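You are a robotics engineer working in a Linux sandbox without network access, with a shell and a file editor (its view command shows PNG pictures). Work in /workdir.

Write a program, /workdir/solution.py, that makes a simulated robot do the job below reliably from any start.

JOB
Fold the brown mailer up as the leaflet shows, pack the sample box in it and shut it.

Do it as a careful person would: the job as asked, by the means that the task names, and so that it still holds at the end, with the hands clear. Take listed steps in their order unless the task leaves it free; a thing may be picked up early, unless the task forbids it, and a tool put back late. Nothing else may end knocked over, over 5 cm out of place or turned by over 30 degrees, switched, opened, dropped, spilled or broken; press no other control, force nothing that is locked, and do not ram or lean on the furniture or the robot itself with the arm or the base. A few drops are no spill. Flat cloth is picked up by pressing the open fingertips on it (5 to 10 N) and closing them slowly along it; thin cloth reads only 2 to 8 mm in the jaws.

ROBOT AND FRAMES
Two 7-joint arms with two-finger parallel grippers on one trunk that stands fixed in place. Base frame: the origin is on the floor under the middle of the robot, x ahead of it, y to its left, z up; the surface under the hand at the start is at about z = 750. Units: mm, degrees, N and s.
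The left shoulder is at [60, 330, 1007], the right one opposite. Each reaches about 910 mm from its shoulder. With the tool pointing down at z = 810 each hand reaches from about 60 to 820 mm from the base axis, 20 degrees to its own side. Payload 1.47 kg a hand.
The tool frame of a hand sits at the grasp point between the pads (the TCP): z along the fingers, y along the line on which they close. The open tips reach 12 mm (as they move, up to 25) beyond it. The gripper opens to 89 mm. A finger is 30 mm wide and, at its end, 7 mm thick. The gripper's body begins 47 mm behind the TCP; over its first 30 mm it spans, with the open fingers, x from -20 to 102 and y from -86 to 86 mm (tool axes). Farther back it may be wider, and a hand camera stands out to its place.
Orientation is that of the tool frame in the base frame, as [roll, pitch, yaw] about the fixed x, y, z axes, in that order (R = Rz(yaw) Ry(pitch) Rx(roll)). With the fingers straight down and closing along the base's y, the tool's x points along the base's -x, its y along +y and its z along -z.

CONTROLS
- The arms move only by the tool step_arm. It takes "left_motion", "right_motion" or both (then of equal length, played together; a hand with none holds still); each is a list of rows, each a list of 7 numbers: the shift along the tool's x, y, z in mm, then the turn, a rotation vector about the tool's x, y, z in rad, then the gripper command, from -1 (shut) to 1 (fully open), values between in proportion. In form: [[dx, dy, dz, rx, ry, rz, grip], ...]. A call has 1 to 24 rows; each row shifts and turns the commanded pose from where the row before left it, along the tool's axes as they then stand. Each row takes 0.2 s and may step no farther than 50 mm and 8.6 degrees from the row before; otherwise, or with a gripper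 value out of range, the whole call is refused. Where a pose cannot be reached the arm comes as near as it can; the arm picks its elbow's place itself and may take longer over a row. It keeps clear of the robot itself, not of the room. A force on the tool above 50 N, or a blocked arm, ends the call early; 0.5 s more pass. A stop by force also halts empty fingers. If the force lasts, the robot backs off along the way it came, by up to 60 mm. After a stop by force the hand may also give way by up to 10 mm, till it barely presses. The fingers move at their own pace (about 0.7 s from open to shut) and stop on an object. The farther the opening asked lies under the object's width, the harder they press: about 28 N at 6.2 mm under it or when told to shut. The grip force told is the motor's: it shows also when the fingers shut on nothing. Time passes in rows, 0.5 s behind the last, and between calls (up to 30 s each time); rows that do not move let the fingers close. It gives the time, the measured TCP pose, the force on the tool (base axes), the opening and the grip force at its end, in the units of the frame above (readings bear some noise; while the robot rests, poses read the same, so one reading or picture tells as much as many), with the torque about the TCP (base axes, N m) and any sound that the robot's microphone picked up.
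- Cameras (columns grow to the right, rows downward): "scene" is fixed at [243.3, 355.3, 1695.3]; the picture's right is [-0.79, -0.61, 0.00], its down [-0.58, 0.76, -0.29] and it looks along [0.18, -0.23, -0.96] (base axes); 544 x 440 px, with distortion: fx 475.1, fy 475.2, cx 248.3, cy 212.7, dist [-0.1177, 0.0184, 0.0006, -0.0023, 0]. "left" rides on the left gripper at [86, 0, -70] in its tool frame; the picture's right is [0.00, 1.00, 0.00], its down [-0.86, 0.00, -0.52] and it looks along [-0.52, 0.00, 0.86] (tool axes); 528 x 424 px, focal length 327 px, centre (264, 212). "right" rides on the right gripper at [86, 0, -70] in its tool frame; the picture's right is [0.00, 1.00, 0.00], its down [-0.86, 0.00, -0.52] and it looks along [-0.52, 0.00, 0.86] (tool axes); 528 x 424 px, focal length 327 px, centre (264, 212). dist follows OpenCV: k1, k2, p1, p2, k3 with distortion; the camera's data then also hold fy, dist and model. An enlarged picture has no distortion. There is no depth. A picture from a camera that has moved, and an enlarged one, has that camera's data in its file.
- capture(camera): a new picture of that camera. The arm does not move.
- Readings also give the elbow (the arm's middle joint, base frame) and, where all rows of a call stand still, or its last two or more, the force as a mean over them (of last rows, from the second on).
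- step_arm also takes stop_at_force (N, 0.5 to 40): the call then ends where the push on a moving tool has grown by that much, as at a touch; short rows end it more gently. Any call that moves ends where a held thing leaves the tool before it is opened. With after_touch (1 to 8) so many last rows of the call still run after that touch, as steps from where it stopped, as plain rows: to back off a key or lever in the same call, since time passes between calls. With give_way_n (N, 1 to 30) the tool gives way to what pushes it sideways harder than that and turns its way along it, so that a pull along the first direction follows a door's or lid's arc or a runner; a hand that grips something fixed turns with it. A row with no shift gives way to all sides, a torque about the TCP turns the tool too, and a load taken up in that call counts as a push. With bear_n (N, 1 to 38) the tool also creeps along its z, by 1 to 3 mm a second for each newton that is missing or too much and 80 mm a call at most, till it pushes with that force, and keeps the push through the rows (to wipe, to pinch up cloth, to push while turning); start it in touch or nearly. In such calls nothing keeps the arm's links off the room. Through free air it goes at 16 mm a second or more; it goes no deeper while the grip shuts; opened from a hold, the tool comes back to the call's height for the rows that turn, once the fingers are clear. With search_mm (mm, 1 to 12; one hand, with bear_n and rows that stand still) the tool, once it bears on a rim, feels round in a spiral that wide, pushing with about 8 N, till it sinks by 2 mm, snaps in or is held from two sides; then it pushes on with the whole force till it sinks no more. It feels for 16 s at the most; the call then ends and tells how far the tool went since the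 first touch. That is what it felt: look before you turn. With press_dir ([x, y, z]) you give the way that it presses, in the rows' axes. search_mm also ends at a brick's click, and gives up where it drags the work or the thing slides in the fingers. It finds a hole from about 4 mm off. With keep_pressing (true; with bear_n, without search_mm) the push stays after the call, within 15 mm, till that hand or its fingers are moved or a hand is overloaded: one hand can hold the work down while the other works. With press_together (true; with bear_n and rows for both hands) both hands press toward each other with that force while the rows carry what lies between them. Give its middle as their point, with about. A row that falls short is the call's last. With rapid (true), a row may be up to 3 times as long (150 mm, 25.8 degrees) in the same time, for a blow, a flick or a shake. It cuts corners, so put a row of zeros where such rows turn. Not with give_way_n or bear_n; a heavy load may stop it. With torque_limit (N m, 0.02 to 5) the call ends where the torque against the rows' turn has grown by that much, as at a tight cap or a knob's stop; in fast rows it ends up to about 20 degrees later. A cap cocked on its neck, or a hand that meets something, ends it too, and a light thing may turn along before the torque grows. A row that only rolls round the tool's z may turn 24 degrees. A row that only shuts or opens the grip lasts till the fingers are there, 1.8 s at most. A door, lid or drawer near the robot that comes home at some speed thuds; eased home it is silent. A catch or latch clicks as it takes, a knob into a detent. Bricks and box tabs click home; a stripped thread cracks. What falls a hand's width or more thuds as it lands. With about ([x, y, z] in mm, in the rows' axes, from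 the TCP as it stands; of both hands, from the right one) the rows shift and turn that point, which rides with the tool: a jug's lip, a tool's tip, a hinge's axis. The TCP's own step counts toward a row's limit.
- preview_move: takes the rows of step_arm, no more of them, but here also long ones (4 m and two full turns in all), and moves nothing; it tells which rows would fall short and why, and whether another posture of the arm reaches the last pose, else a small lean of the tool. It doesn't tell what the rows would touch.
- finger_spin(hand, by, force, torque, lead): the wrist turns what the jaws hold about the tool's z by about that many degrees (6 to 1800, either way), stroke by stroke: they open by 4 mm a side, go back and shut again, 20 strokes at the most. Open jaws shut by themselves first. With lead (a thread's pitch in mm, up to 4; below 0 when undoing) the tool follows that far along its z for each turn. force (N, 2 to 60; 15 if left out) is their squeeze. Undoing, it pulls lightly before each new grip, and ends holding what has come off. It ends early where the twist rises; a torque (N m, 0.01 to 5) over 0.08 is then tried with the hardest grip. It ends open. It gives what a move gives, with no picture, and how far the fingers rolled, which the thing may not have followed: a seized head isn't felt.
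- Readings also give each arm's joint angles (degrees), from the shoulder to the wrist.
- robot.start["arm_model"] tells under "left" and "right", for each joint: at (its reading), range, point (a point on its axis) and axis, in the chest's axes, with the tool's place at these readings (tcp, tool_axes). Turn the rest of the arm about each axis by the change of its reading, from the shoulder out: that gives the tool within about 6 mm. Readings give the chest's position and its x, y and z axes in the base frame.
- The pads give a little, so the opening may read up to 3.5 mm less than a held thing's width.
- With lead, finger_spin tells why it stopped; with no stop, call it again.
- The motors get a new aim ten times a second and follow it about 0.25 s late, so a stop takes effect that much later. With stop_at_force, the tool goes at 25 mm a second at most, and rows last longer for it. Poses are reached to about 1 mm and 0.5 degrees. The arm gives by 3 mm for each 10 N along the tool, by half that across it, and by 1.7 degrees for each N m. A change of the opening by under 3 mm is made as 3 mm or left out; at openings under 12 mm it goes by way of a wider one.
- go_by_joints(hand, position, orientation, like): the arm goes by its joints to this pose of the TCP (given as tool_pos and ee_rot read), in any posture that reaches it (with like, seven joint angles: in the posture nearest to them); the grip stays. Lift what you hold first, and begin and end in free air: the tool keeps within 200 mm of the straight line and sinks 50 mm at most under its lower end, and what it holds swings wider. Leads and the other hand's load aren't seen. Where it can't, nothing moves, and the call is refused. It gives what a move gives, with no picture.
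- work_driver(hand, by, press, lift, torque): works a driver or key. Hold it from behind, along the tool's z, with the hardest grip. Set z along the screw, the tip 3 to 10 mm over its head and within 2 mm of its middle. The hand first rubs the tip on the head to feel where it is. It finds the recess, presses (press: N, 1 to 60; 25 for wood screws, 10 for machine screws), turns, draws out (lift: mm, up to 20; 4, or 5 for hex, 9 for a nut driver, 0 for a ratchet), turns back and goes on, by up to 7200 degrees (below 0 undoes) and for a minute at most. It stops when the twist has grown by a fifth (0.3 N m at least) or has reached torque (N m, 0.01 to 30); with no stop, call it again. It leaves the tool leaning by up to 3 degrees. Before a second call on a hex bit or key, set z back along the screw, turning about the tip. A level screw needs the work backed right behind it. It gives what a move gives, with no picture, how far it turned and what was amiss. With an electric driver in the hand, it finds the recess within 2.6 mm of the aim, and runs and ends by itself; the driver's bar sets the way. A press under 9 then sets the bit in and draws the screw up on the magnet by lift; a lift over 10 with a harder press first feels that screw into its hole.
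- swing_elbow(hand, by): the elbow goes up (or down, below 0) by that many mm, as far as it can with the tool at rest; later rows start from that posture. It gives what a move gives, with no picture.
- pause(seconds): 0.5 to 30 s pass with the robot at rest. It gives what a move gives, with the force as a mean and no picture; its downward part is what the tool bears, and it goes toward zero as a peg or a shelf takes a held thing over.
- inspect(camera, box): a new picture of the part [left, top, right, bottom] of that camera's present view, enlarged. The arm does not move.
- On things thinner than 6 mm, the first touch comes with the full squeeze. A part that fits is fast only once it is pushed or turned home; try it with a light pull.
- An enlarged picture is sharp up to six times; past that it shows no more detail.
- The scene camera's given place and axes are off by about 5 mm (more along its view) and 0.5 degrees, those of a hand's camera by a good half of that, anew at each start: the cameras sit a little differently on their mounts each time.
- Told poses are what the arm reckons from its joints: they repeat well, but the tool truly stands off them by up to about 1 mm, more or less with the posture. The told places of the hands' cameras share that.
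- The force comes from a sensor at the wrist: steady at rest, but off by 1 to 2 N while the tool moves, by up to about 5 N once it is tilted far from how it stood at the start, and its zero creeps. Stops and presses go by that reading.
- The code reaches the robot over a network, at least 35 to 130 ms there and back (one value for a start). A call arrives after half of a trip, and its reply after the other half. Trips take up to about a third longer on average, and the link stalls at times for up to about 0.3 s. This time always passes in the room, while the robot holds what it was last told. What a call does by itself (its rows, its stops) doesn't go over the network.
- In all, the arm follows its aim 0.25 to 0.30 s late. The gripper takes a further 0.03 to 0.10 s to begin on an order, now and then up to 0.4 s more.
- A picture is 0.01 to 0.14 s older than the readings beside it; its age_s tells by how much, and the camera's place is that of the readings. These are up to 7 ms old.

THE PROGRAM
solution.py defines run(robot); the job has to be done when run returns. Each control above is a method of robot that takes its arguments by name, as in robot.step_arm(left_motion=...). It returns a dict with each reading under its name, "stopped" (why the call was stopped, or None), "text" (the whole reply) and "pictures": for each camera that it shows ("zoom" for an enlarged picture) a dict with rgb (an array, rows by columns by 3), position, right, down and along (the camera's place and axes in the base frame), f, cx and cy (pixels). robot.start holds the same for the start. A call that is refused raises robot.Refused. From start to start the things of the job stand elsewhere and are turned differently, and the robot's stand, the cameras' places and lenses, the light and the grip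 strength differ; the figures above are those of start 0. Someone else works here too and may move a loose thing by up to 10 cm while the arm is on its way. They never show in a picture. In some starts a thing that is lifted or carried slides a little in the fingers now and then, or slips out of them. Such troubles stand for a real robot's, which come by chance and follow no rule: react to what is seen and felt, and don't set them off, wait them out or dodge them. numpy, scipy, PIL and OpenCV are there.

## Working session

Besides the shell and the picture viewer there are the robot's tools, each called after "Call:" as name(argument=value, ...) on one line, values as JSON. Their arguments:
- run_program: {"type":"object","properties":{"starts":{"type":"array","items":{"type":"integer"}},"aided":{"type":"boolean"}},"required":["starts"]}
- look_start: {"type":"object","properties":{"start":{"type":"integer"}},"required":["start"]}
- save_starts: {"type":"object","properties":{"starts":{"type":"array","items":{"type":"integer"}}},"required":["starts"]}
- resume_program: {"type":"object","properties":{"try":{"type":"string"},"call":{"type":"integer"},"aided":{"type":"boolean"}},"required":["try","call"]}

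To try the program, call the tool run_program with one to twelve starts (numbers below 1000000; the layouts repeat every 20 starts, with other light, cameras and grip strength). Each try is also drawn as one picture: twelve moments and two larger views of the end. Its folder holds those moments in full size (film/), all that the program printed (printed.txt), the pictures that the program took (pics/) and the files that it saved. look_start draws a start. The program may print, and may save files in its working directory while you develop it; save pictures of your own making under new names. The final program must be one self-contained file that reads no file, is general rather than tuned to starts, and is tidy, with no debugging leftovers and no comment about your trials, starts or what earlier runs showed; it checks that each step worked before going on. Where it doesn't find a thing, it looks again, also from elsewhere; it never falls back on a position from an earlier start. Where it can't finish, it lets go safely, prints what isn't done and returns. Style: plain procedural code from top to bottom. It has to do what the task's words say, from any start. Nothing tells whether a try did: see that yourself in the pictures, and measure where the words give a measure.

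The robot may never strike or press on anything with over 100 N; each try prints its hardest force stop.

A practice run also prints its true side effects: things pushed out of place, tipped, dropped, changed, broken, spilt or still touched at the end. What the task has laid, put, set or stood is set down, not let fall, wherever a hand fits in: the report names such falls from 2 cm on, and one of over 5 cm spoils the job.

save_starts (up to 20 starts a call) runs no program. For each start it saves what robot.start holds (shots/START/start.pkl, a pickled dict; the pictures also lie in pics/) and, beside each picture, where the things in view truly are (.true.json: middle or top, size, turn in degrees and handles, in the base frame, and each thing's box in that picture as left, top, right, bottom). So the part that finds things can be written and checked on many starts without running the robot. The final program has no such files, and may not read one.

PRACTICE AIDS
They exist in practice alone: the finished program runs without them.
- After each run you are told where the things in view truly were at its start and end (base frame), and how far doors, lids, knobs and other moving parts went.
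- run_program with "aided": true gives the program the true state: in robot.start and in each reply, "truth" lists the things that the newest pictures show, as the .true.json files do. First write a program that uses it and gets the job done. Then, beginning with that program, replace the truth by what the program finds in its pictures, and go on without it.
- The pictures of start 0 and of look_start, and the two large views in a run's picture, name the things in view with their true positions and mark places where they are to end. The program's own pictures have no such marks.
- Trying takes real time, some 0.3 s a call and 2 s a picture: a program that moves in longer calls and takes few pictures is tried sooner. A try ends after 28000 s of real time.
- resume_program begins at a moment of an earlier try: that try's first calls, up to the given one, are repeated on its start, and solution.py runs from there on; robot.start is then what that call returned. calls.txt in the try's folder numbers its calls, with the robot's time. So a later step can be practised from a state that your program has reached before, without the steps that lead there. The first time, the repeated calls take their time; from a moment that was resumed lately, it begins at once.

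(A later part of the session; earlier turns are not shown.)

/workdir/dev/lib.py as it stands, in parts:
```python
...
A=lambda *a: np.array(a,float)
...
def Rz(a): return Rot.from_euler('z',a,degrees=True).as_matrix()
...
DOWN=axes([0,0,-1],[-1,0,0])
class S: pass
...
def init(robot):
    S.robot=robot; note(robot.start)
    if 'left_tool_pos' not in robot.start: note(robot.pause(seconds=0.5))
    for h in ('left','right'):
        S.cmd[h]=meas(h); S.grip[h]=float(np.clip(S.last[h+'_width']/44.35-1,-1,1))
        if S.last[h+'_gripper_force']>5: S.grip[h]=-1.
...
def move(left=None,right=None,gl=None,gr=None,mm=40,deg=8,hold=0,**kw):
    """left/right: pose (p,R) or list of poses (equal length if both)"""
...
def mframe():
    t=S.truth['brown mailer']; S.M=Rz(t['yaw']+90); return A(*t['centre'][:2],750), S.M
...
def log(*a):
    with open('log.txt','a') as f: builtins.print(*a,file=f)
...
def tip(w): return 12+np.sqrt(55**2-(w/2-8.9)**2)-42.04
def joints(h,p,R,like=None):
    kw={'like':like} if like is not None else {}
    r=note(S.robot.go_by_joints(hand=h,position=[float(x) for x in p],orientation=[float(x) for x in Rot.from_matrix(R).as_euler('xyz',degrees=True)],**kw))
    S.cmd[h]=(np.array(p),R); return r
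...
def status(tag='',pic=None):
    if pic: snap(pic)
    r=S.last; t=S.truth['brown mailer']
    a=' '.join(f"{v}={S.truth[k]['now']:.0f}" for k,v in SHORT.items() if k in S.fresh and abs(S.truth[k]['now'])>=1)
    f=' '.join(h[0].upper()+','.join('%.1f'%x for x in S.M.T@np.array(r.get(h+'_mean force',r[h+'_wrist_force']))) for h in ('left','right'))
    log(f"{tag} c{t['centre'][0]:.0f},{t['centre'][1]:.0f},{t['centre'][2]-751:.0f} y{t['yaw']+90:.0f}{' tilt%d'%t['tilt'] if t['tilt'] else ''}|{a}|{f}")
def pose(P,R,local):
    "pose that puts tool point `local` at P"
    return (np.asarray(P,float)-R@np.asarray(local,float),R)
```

View /workdir/pics/a.png

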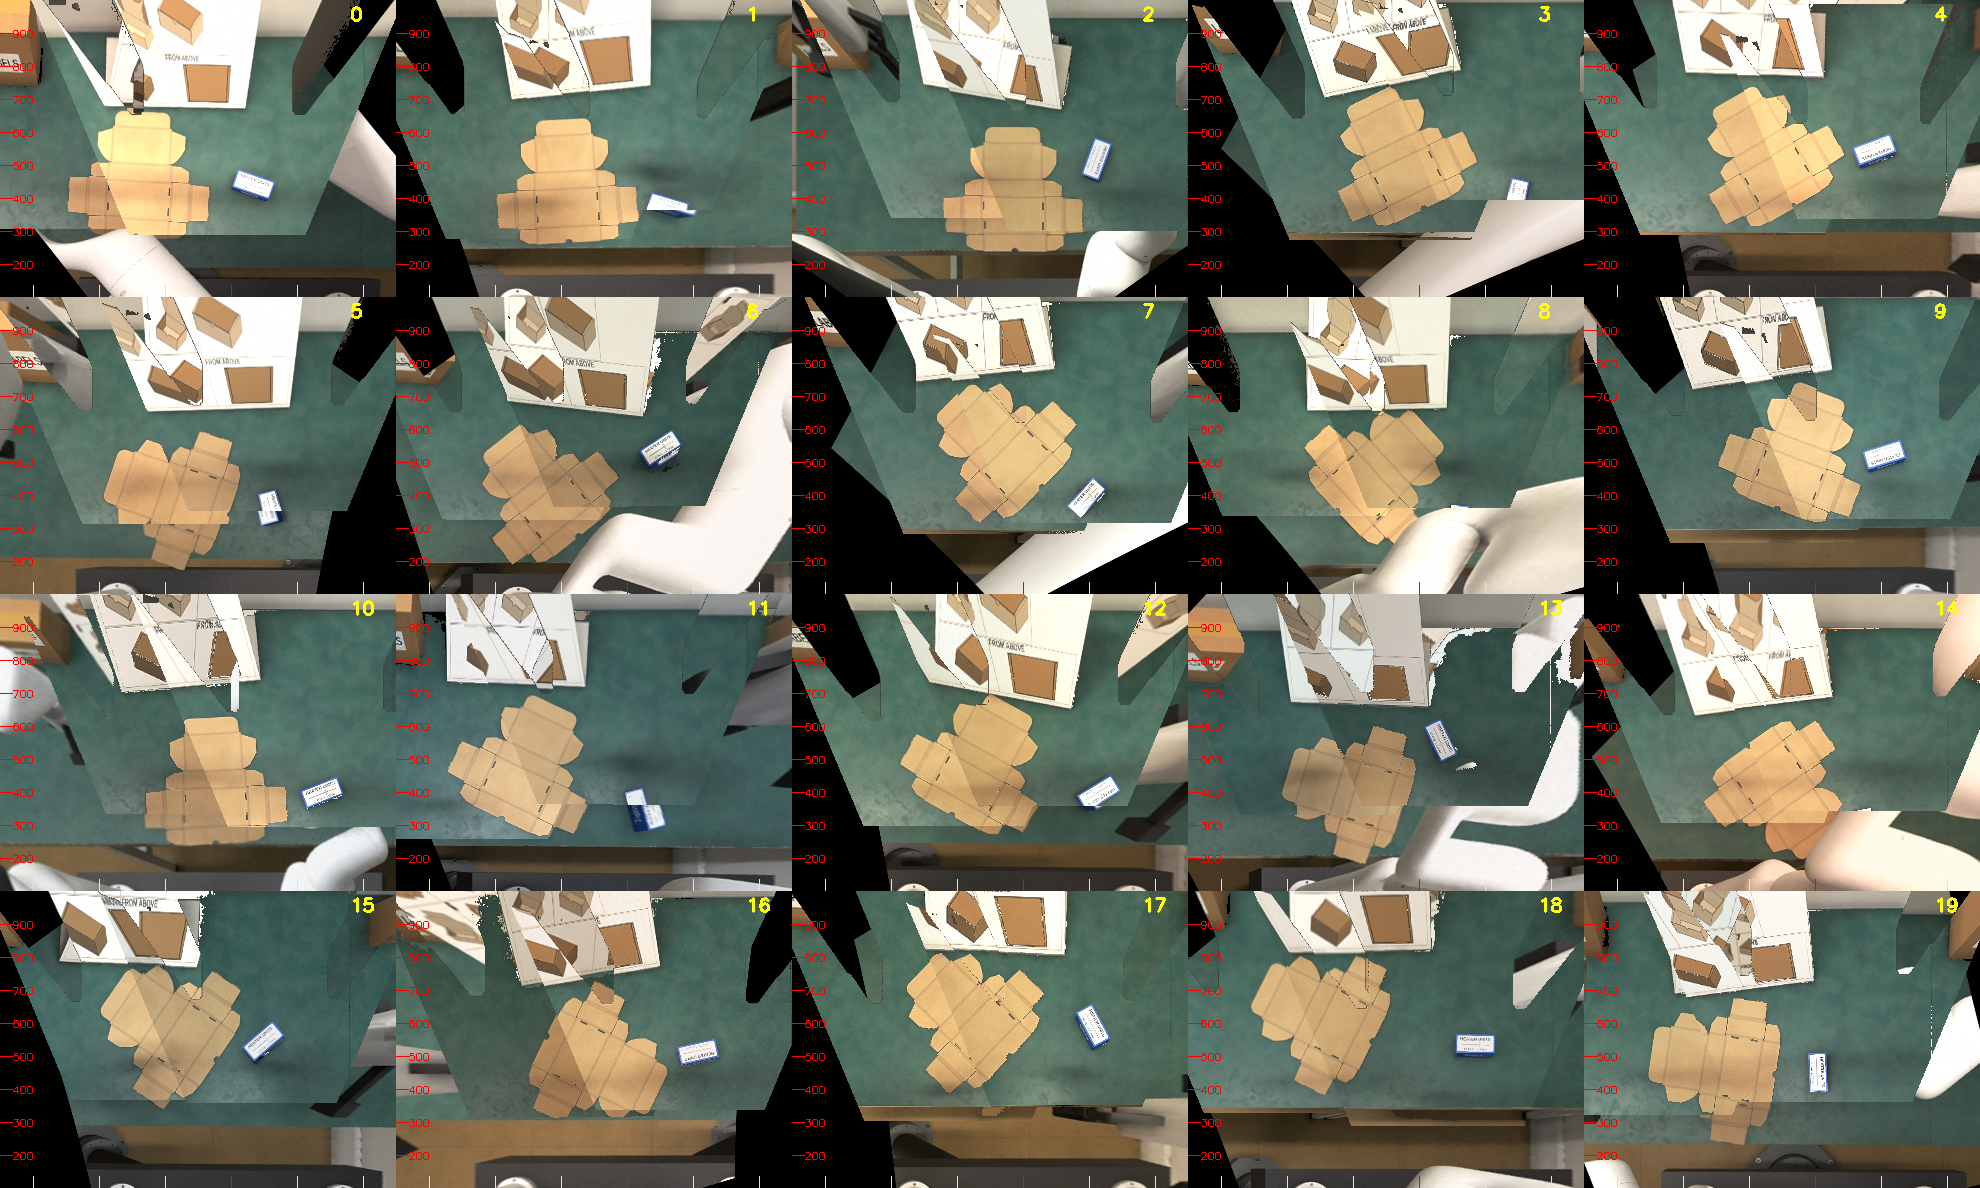

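```bash
cd /workdir
cat >> dev/lib.py <<'E'
def force(h): return np.array(S.last.get(h+'_mean force',S.last[h+'_wrist_force']))
def shift(h,d,**k): return move(**{h:(S.cmd[h][0]+np.asarray(d,float),S.cmd[h][1])},**k)
def press(hs,F,side=(0,0,0),n=3):
    "passive press: hands are just above the card"
    hs=[hs] if isinstance(hs,str) else hs
    for it in range(n+4):
        d={}
        for h in hs:
            f=force(h) if it else np.zeros(3); e=A(0,0,F)+side-f
            d[h]=-e/A(2.2,2.2,3.6)*(1 if f[2]>1.5 else A(0,0,1))
        if it and all(np.linalg.norm(x)<.6 for x in d.values()): break
        move(**{h:(S.cmd[h][0]+d[h],S.cmd[h][1]) for h in hs},mm=.8 if it<1 or min(force(h)[2] for h in hs)<1.5 else 2,hold=2)
E
cat > solution.py <<'E'
import sys; sys.path.insert(0,'/workdir/dev')
from lib import *
def run(robot):
    init(robot); O,M=mframe()
    W=lambda *p: O+M@A(*p)
    T=A(0,0,tip(88.7))
    joints('left',W(-20,200,250),M@Rz(-130)@DOWN)
    joints('right',A(350,-350,1000),Rz(130)@DOWN)
    for name,uv,yaw,F in (('base',(0,0),-180,10),('outer',(0,125),-90,10),('backwall',(83,0),-180,10),('top',(0,155),-90,10),('base',(0,0),-180,3)):
        O,M=mframe(); R=M@Rz(yaw)@DOWN; P=W(*uv,5)
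        move(left=pose(P+A(0,0,20),R,T)); move(left=pose(P,R,T))
        press('left',F); status(name)
        shift('left',(-15,0,0),mm=4,hold=2); status(' -15x'); log(S.last['left_ft_torque'])
        p,R=S.cmd['left']
        move(left=(p,Rz(20)@R),deg=3,hold=2); status(' +20'); log(S.last['left_ft_torque'])
        move(left=(p,R),deg=3,hold=2); status(' 0')
        shift('left',(15,0,0),mm=4,hold=2); status(' +15x')
        shift('left',(0,0,30),mm=10)
E
```

```text
(no output)
```

Call:
run_program(starts=[9], aided=true)

```text
start 9: the program ran to its end; ended at 110 s after 60 calls; force stops 0; side effects: none; picture: runs/017_start9/film.png
truly, at the start (base frame, mm): brown mailer middle [459.0, 78.0, 751.0], turned -111.0 degrees; sample box middle [510.0, -204.0, 763.0], turned 107.0 degrees; brown mailer inside top [463.0, 77.0, 753.0], turned -111.0 degrees; brown mailer right inner wall middle [394.0, -94.0, 751.0], turned to 0.0 degrees (shut 90.0, open 0.0); brown mailer right wall top middle [404.0, -67.0, 751.0], turned to 0.0 degrees (shut 90.0, open 0.0); brown mailer right back ear middle [493.0, -63.0, 751.0], turned to 0.0 degrees (shut 90.0, open 0.0); brown mailer right outer wall middle [415.0, -39.0, 751.0], turned to -0.0 degrees (shut 90.0, open 0.0); brown mailer right lid wing middle [576.0, -80.0, 751.0], turned to 0.0 degrees (shut 90.0, open 0.0); brown mailer right front ear middle [340.0, -5.0, 751.0], turned to -0.0 degrees (shut 90.0, open 0.0); brown mailer front wall middle [381.0, 107.0, 751.0], turned to 0.0 degrees (shut 90.0, open 0.0); brown mailer left front ear middle [425.0, 219.0, 751.0], turned to -0.0 degrees (shut 90.0, open 0.0); brown mailer back wall middle [537.0, 49.0, 751.0], turned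 to -0.0 degrees (shut 90.0, open 0.0); brown mailer left outer wall middle [503.0, 195.0, 751.0], turned to -0.0 degrees (shut 90.0, open 0.0); brown mailer left wall top middle [513.0, 223.0, 751.0], turned to 0.0 degrees (shut 90.0, open 0.0); brown mailer lid middle [613.0, 20.0, 751.0], turned to -0.0 degrees (shut 90.0, open 0.0); brown mailer left inner wall middle [524.0, 250.0, 751.0], turned to 0.0 degrees (shut 90.0, open 0.0)
truly, at the end (base frame, mm): brown mailer middle [460.0, 78.0, 751.0], turned -110.0 degrees; sample box middle [510.0, -204.0, 763.0], turned 107.0 degrees; brown mailer inside top [463.0, 77.0, 753.0], turned -110.0 degrees; brown mailer front wall middle [382.0, 107.0, 752.0], turned to 0.1 degrees (shut 90.0, open 0.0); brown mailer back wall middle [537.0, 49.0, 751.0], turned to -0.0 degrees (shut 90.0, open 0.0); brown mailer right outer wall middle [416.0, -39.0, 752.0], turned to 0.0 degrees (shut 90.0, open 0.0); brown mailer left outer wall middle [503.0, 196.0, 752.0], turned to 0.0 degrees (shut 90.0, open 0.0); brown mailer right back ear middle [494.0, -62.0, 752.0], turned to 0.0 degrees (shut 90.0, open 0.0); brown mailer right front ear middle [341.0, -5.0, 752.0], turned to 0.0 degrees (shut 90.0, open 0.0); brown mailer left back ear middle [578.0, 162.0, 752.0], turned to 0.0 degrees (shut 90.0, open 0.0); brown mailer left front ear middle [425.0, 219.0, 752.0], turned to -0.0 degrees (shut 90.0, open 0.0); brown mailer right wall top middle [405.0, -67.0, 752.0], turned to -0.0 degrees (shut 90.0, open 0.0); brown mailer left wall top middle [514.0, 224.0, 752.0], turned to -0.1 degrees (shut 90.0, open 0.0); brown mailer lid middle [614.0, 21.0, 752.0], turned to 0.0 degrees (shut 90.0, open 0.0); brown mailer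 right inner wall middle [395.0, -94.0, 752.0], turned to -0.0 degrees (shut 90.0, open 0.0); brown mailer left inner wall middle [524.0, 251.0, 752.0], turned to 0.1 degrees (shut 90.0, open 0.0)
truly, parts that move: brown mailer right inner wall turns from 90 (shut) to 0 (open) degrees: 0 at the start, 0 to 0 on the way, -0 at the end; brown mailer right wall top turns from 90 (shut) to 0 (open) degrees: 0 at the start, 0 to 0 on the way, -0 at the end; brown mailer right back ear turns from 90 (shut) to 0 (open) degrees: 0 at the start, 0 to 0 on the way, 0 at the end; brown mailer right outer wall turns from 90 (shut) to 0 (open) degrees: -0 at the start, -0 to 0.1 on the way, 0 at the end; brown mailer right lid wing turns from 90 (shut) to 0 (open) degrees: 0 at the start, 0 to 0 on the way, 0 at the end; brown mailer right front ear turns from 90 (shut) to 0 (open) degrees: -0 at the start, -0 to -0 on the way, 0 at the end; brown mailer front wall turns from 90 (shut) to 0 (open) degrees: 0 at the start, 0 to 0.1 on the way, 0.1 at the end; brown mailer left front ear turns from 90 (shut) to 0 (open) degrees: -0 at the start, -0 to -0 on the way, -0 at the end
```

```bash
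/workdir/dev/l | sed 's/ R[-0-9].*//'
```

```text
runs/017_start9
base c459,78,0 y-21||L-0.7,-0.4,9.3
 -15x c458,78,0 y-21||L4.3,0.4,6.7
[0.11, 0.01, -0.05]
 +20 c458,78,0 y-20||L1.8,1.6,7.8
[0.19, 0.03, -0.23]
 0 c458,78,0 y-20||L2.4,-1.3,7.5
 +15x c458,78,0 y-20||L-5.6,-2.4,9.6
outer c458,78,0 y-20||L-0.4,0.4,8.8
 -15x c458,78,0 y-20||L3.4,1.6,5.9
[0.01, -0.15, 0.07]
 +20 c458,78,0 y-20||L0.9,-0.7,7.6
[0.02, -0.06, -0.21]
 0 c458,78,0 y-20||L0.6,0.3,6.3
   stopped: stopped in row 4 (left hand): the held thing left the tool; the commanded pose is now the measured one
 +15x c459,78,0 y-20||L-0.2,-0.1,1.9
backwall c459,78,1 y-20||L-0.4,-0.3,8.0
 -15x c459,78,0 y-20||L3.8,1.2,6.3
[0.14, 0.0, -0.07]
 +20 c458,78,0 y-20||L1.5,1.4,7.4
[0.24, 0.02, -0.22]
 0 c458,78,1 y-20||L2.2,-1.1,6.5
 +15x c458,78,1 y-20||L-4.7,-2.0,8.3
top c458,78,1 y-20||L-0.3,0.2,9.3
 -15x c458,78,1 y-20||L3.6,1.6,6.6
[-0.02, -0.19, 0.06]
 +20 c458,78,0 y-20||L1.3,-0.8,7.9
[-0.03, -0.1, -0.2]
 0 c458,78,1 y-20||L0.4,0.0,6.6
 +15x c460,78,1 y-20||L-6.5,-3.7,11.6
   stopped: stopped in row 3 (left hand): the held thing left the tool; the commanded pose is now the measured one
base c460,78,0 y-20||L-0.2,-0.3,2.4
 -15x c460,78,0 y-20||L1.7,0.6,2.6
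[0.02, 0.06, 0.04]
 +20 c460,78,0 y-20||L0.6,-0.9,2.9
[0.04, 0.05, -0.03]
 0 c460,78,0 y-20||L0.6,0.0,3.1
 +15x c460,78,0 y-20||L-2.0,-1.1,4.2
```

```bash
cd /workdir; echo ------; cat dev/lib.py; echo ------; cat dev/view.py; cat dev/l; ls; ls runs; nproc; free -g
```

```text
------
import numpy as np, cv2, time, pickle
from scipy.spatial.transform import Rotation as Rot, Slerp
np.set_printoptions(precision=1,suppress=True,linewidth=200)
A=lambda *a: np.array(a,float)
def unit(v): v=np.asarray(v,float); return v/np.linalg.norm(v)
def Rz(a): return Rot.from_euler('z',a,degrees=True).as_matrix()
def Ry(a): return Rot.from_euler('y',a,degrees=True).as_matrix()
def Rx(a): return Rot.from_euler('x',a,degrees=True).as_matrix()
def axes(z,x):
    z=unit(z); x=np.asarray(x,float); x=unit(x-z*(x@z)); return np.column_stack([x,np.cross(z,x),z])
DOWN=axes([0,0,-1],[-1,0,0])
class S: pass
S.strict=True; S.cmd={}; S.grip={}; S.truth={}
def meas(h,r=None):
    r=r or S.last
    return np.array(r[h+'_tool_pos'],float), Rot.from_euler('xyz',r[h+'_ee_rot'],degrees=True).as_matrix()
def note(r):
    if 'left_tool_pos' in r: S.last=r
    for t in r.get('truth') or []: S.truth[t['name'].replace('brown mailer ','')]=t
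    S.fresh=[t['name'].replace('brown mailer ','') for t in r.get('truth') or []]
    return r
def init(robot):
    S.robot=robot; note(robot.start)
    if 'left_tool_pos' not in robot.start: note(robot.pause(seconds=0.5))
    for h in ('left','right'):
        S.cmd[h]=meas(h); S.grip[h]=float(np.clip(S.last[h+'_width']/44.35-1,-1,1))
        if S.last[h+'_gripper_force']>5: S.grip[h]=-1.
def G(w): return float(np.clip(w/44.35-1,-1,1))
def interp(a,b,n):
    w=Rot.from_matrix(a[1].T@b[1]).as_rotvec()
    return [(a[0]+(b[0]-a[0])*k/n, a[1]@Rot.from_rotvec(w*k/n).as_matrix()) for k in range(1,n+1)]
def nsteps(a,b,mm,deg):
    return max(1,int(np.ceil(np.linalg.norm(b[0]-a[0])/mm-1e-6)),int(np.ceil(np.degrees(Rot.from_matrix(a[1].T@b[1]).magnitude())/deg-1e-6)))
def rows_of(cur,path,g):
    out=[]
    for p,R in path:
        out.append([*(cur[1].T@(p-cur[0])),*Rot.from_matrix(cur[1].T@R).as_rotvec(),g]); cur=(p,R)
    return [[float(x) for x in r] for r in out]
def move(left=None,right=None,gl=None,gr=None,mm=40,deg=8,hold=0,**kw):
    """left/right: pose (p,R) or list of poses (equal length if both)"""
    W={h:([w] if isinstance(w,tuple) else list(w)) for h,w in (('left',left),('right',right)) if w is not None}
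    if gl is not None: S.grip['left']=G(gl); W.setdefault('left',None)
    if gr is not None: S.grip['right']=G(gr); W.setdefault('right',None)
    n=max([len(w) for w in W.values() if w]+[1])
    for h in W:
        W[h]=W[h] or [S.cmd[h]]
        W[h]=W[h]+[W[h][-1]]*(n-len(W[h]))
    P={h:[] for h in W}; cur={h:S.cmd[h] for h in W}
    for k in range(n):
        m=max(nsteps(cur[h],W[h][k],mm,deg) for h in W)
        for h in W: P[h]+=interp(cur[h],W[h][k],m); cur[h]=W[h][k]
    for h in W: P[h]+=[P[h][-1]]*hold
    N=len(next(iter(P.values())))
    for i in range(0,N,24):
        args={h+'_motion':rows_of(S.cmd[h],P[h][i:i+24],S.grip[h]) for h in W}
        r=note(S.robot.step_arm(**args,**kw))
        for h in W: S.cmd[h]=P[h][i:i+24][-1]
        odd=[l for l in r['text'].split('\n') if not l.startswith(('time_s','left_','right_','chest','left joints allow','right joints allow','stopped','stops so far'))]
        short=any('short' in l or 'reach' in l for l in odd)
        if odd: print('   !',' | '.join(odd)[:300])
        if r['stopped'] or short or 'bear_n' in kw or 'give_way_n' in kw:
            for h in W: S.cmd[h]=meas(h)
        if r['stopped']:
            print('   stopped:',r['stopped']); break
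        if short:
            if S.strict: raise RuntimeError('short')
            break
    return r
def snap(cam): return note(S.robot.capture(camera=cam))['pictures'][cam]
def zoom(cam,box): return note(S.robot.inspect(camera=cam,box=[int(b) for b in box]))['pictures']['zoom']
def mframe():
    t=S.truth['brown mailer']; S.M=Rz(t['yaw']+90); return A(*t['centre'][:2],750), S.M
def project(pic,P):
    d=np.atleast_2d(P)-pic['position']; x=d@pic['right']/(d@pic['along']); y=d@pic['down']/(d@pic['along'])
    if pic.get('dist') is not None:
        k1,k2,p1,p2,k3=pic['dist']; r2=x*x+y*y; s=1+k1*r2+k2*r2*r2+k3*r2**3
        x,y=x*s+2*p1*x*y+p2*(r2+2*x*x), y*s+p1*(r2+2*y*y)+2*p2*x*y
    return np.column_stack([pic['cx']+pic['f']*x,pic['cy']+pic.get('fy',pic['f'])*y])
def zoom_at(cam,pic,P,half):
    c=project(pic,P)[0]; h,w=pic['rgb'].shape[:2]
    c=np.clip(c,[half,half*.8],[w-half,h-half*.8])
    return zoom(cam,[c[0]-half,c[1]-half*.8,c[0]+half,c[1]+half*.8])
import builtins
def log(*a):
    with open('log.txt','a') as f: builtins.print(*a,file=f)
print=log
def tip(w): return 12+np.sqrt(55**2-(w/2-8.9)**2)-42.04
def joints(h,p,R,like=None):
    kw={'like':like} if like is not None else {}
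    r=note(S.robot.go_by_joints(hand=h,position=[float(x) for x in p],orientation=[float(x) for x in Rot.from_matrix(R).as_euler('xyz',degrees=True)],**kw))
    S.cmd[h]=(np.array(p),R); return r
SHORT={'front wall':'F','back wall':'B','lid':'Lid','tuck flap':'T'}
for s_,c_ in (('left','l'),('right','r')):
    for n_,k_ in (('outer wall','O'),('wall top','W'),('inner wall','I'),('front ear','FE'),('back ear','BE'),('lid wing','G')): SHORT[s_+' '+n_]=c_+k_
def status(tag='',pic=None):
    if pic: snap(pic)
    r=S.last; t=S.truth['brown mailer']
    a=' '.join(f"{v}={S.truth[k]['now']:.0f}" for k,v in SHORT.items() if k in S.fresh and abs(S.truth[k]['now'])>=1)
    f=' '.join(h[0].upper()+','.join('%.1f'%x for x in S.M.T@np.array(r.get(h+'_mean force',r[h+'_wrist_force']))) for h in ('left','right'))
    log(f"{tag} c{t['centre'][0]:.0f},{t['centre'][1]:.0f},{t['centre'][2]-751:.0f} y{t['yaw']+90:.0f}{' tilt%d'%t['tilt'] if t['tilt'] else ''}|{a}|{f}")
def pose(P,R,local):
    "pose that puts tool point `local` at P"
    return (np.asarray(P,float)-R@np.asarray(local,float),R)
def force(h): return np.array(S.last.get(h+'_mean force',S.last[h+'_wrist_force']))
def shift(h,d,**k): return move(**{h:(S.cmd[h][0]+np.asarray(d,float),S.cmd[h][1])},**k)
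def press(hs,F,side=(0,0,0),n=3):
    "passive press: hands are just above the card"
    hs=[hs] if isinstance(hs,str) else hs
    for it in range(n+4):
        d={}
        for h in hs:
            f=force(h) if it else np.zeros(3); e=A(0,0,F)+side-f
            d[h]=-e/A(2.2,2.2,3.6)*(1 if f[2]>1.5 else A(0,0,1))
        if it and all(np.linalg.norm(x)<.6 for x in d.values()): break
        move(**{h:(S.cmd[h][0]+d[h],S.cmd[h][1]) for h in hs},mm=.8 if it<1 or min(force(h)[2] for h in hs)<1.5 else 2,hold=2)
------
import sys; sys.path.insert(0,'/workdir/dev')
from lib import *
import json,glob
def load(path):
    d={k:(np.array(v) if isinstance(v,list) else v) for k,v in json.load(open(path[:-4]+'.json')).items()}
    d['rgb']=cv2.imread(path)[:,:,::-1].copy(); return d
def rect(pic,O,M,ur,vr,z,s):
    u,v=np.meshgrid(np.arange(ur[1],ur[0],-1/s),np.arange(vr[1],vr[0],-1/s),indexing='ij')
    P=O+np.stack([u,v,0*u+z],-1).reshape(-1,3)@M.T
    q=project(pic,P).reshape(*u.shape,2).astype(np.float32)-0.5
    h,w=pic['rgb'].shape[:2]
    ok=(q[...,0]>0)&(q[...,0]<w-1)&(q[...,1]>0)&(q[...,1]<h-1)
    return cv2.remap(pic['rgb'],q[...,0],q[...,1],cv2.INTER_LINEAR),ok
def montage(paths,out,cols=3,scale=1.0,size=None):
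    ims=[cv2.imread(p) for p in paths]
    size=size or (int(544*scale),int(440*scale))
    ims=[cv2.resize(i,size,interpolation=cv2.INTER_AREA if size[0]<i.shape[1] else cv2.INTER_CUBIC) for i in ims]
    for i,p in zip(ims,paths): cv2.putText(i,p.split('/')[-1][:-4],(4,16),0,.55,(0,255,255),1,cv2.LINE_AA)
    while len(ims)%cols: ims.append(np.zeros_like(ims[0]))
    cv2.imwrite(out,np.vstack([np.hstack(ims[r:r+cols]) for r in range(0,len(ims),cols)]))
#!/bin/bash
cd /workdir; d=$(ls -d runs/* | tail -1); echo $d; tail -5 $d/printed.txt | cut -c1-200; grep -v "stopped: stopped in row.*as much as was asked" $d/log.txt | cut -c1-${1:-200}
dev
pics
runs
shots
solution.py
start0
tab.py
002_start3
003_start1
004_start1
005_start2
006_start9
007_start9
008_start9
009_start2
010_start9
011_start9
012_start9
013_start9
014_start9
015_start9
016_start9
017_start9
2
               total        used        free      shared  buff/cache   available
Mem:               3           0           3           0           0           3
Swap:              0           0           0
```

```bash
cd /workdir; cat solution.py; ls pics; cat shots/0/pics/000_left.true.json | head -c 5000
```

```text
import sys; sys.path.insert(0,'/workdir/dev')
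from lib import *
def run(robot):
    init(robot); O,M=mframe()
    W=lambda *p: O+M@A(*p)
    T=A(0,0,tip(88.7))
    joints('left',W(-20,200,250),M@Rz(-130)@DOWN)
    joints('right',A(350,-350,1000),Rz(130)@DOWN)
    for name,uv,yaw,F in (('base',(0,0),-180,10),('outer',(0,125),-90,10),('backwall',(83,0),-180,10),('top',(0,155),-90,10),('base',(0,0),-180,3)):
        O,M=mframe(); R=M@Rz(yaw)@DOWN; P=W(*uv,5)
        move(left=pose(P+A(0,0,20),R,T)); move(left=pose(P,R,T))
        press('left',F); status(name)
        shift('left',(-15,0,0),mm=4,hold=2); status(' -15x'); log(S.last['left_ft_torque'])
        p,R=S.cmd['left']
        move(left=(p,Rz(20)@R),deg=3,hold=2); status(' +20'); log(S.last['left_ft_torque'])
        move(left=(p,R),deg=3,hold=2); status(' 0')
        shift('left',(15,0,0),mm=4,hold=2); status(' +15x')
        shift('left',(0,0,30),mm=10)
a.png
b.png
blank.png
m0.png
m1.png
s0.png
{"time_s": 0.0, "things": [{"name": "brown mailer", "centre": [398.0, 281.0, 751.0], "size": [196.0, 113.0, 3.0], "yaw": -93.0, "tilt": 0, "foot_top_z": [750.0, 753.0], "box": [0, 41, 162, 158]}, {"name": "sample box", "centre": [438.0, -57.0, 763.0], "size": [110.0, 52.0, 26.0], "yaw": -109.0, "tilt": 0, "foot_top_z": [750.0, 776.0]}, {"name": "brown mailer inside", "top": [402.0, 281.0, 753.0], "size": [152.0, 86.0], "yaw": -93.0}, {"name": "brown mailer left inner wall", "centre": [408.0, 465.0, 751.0], "handles": [[409.0, 483.0, 751.0]], "moves": "turns", "axis": [1.0, -0.05, 0.0], "pivot": [407.0, 439.0, 751.0], "now": 0.0, "shut_open": [90.0, 0.0], "box": [211, 56, 264, 158]}, {"name": "brown mailer left wall top", "centre": [407.0, 436.0, 751.0], "moves": "turns", "axis": [1.0, -0.05, 0.0], "pivot": [406.0, 432.0, 751.0], "now": 0.0, "shut_open": [90.0, 0.0], "box":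 [204, 56, 214, 158]}, {"name": "brown mailer left outer wall", "centre": [405.0, 406.0, 751.0], "moves": "turns", "axis": [1.0, -0.05, 0.0], "pivot": [404.0, 379.0, 751.0], "now": -0.0, "shut_open": [90.0, 0.0], "box": [150, 48, 209, 161]}, {"name": "brown mailer left front ear", "centre": [323.0, 405.0, 751.0], "handles": [[328.0, 424.0, 751.0]], "moves": "turns", "axis": [1.0, -0.05, 0.0], "pivot": [320.0, 380.0, 751.0], "now": -0.0, "shut_open": [90.0, 0.0], "box": [141, 0, 200, 48]}, {"name": "brown mailer left back ear", "centre": [486.0, 396.0, 751.0], "handles": [[483.0, 416.0, 751.0]], "moves": "turns", "axis": [1.0, -0.05, 0.0], "pivot": [487.0, 371.0, 751.0], "now": 0.0, "shut_open": [90.0, 0.0], "box": [159, 160, 206, 196]}, {"name": "brown mailer right inner wall", "centre": [389.0, 97.0, 751.0], "handles": [[388.0, 79.0, 751.0]], "moves": "turns", "axis": [-1.0, 0.05, 0.0], "pivot": [390.0, 123.0, 751.0], "now": 0.0, "shut_open": [90.0, 0.0]}, {"name": "brown mailer right wall top", "centre": [390.0, 126.0, 751.0], "moves": "turns", "axis": [-1.0, 0.05, 0.0], "pivot": [390.0, 130.0, 751.0], "now": 0.0, "shut_open": [90.0, 0.0]}, {"name": "brown mailer right outer wall", "centre": [392.0, 156.0, 751.0], "moves": "turns", "axis": [-1.0, 0.05, 0.0], "pivot": [393.0, 183.0, 751.0], "now": -0.0, "shut_open": [90.0, 0.0]}, {"name": "brown mailer right back ear", "centre": [474.0, 157.0, 751.0], "handles": [[469.0, 138.0, 751.0]], "moves": "turns", "axis": [-1.0, 0.05, 0.0], "pivot": [477.0, 182.0, 751.0], "now": 0.0, "shut_open": [90.0, 0.0], "box": [0, 171, 7, 189]}, {"name": "brown mailer right front ear", "centre": [310.0, 166.0, 751.0], "handles": [[313.0, 146.0, 751.0]], "moves": "turns", "axis": [-1.0, 0.05, 0.0], "pivot": [310.0, 191.0, 751.0], "now": -0.0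, "shut_open": [90.0, 0.0]}, {"name": "brown mailer left lid wing", "centre": [570.0, 378.0, 751.0], "handles": [[583.0, 394.0, 751.0]], "moves": "turns", "axis": [1.0, -0.05, 0.0], "pivot": [566.0, 359.0, 751.0], "now": 0.0, "shut_open": [90.0, 0.0], "box": [158, 199, 197, 262]}, {"name": "brown mailer front wall", "centre": [316.0, 286.0, 751.0], "moves": "turns", "axis": [0.05, 1.0, 0.0], "pivot": [342.0, 284.0, 751.0], "now": 0.0, "shut_open": [90.0, 0.0], "box": [0, 0, 148, 49]}, {"name": "brown mailer back wall", "centre": [481.0, 277.0, 751.0], "moves": "turns", "axis": [-0.05, -1.0, 0.0], "pivot": [455.0, 278.0, 751.0], "now": -0.0, "shut_open": [90.0, 0.0], "box": [0, 150, 165, 198]}]}
```

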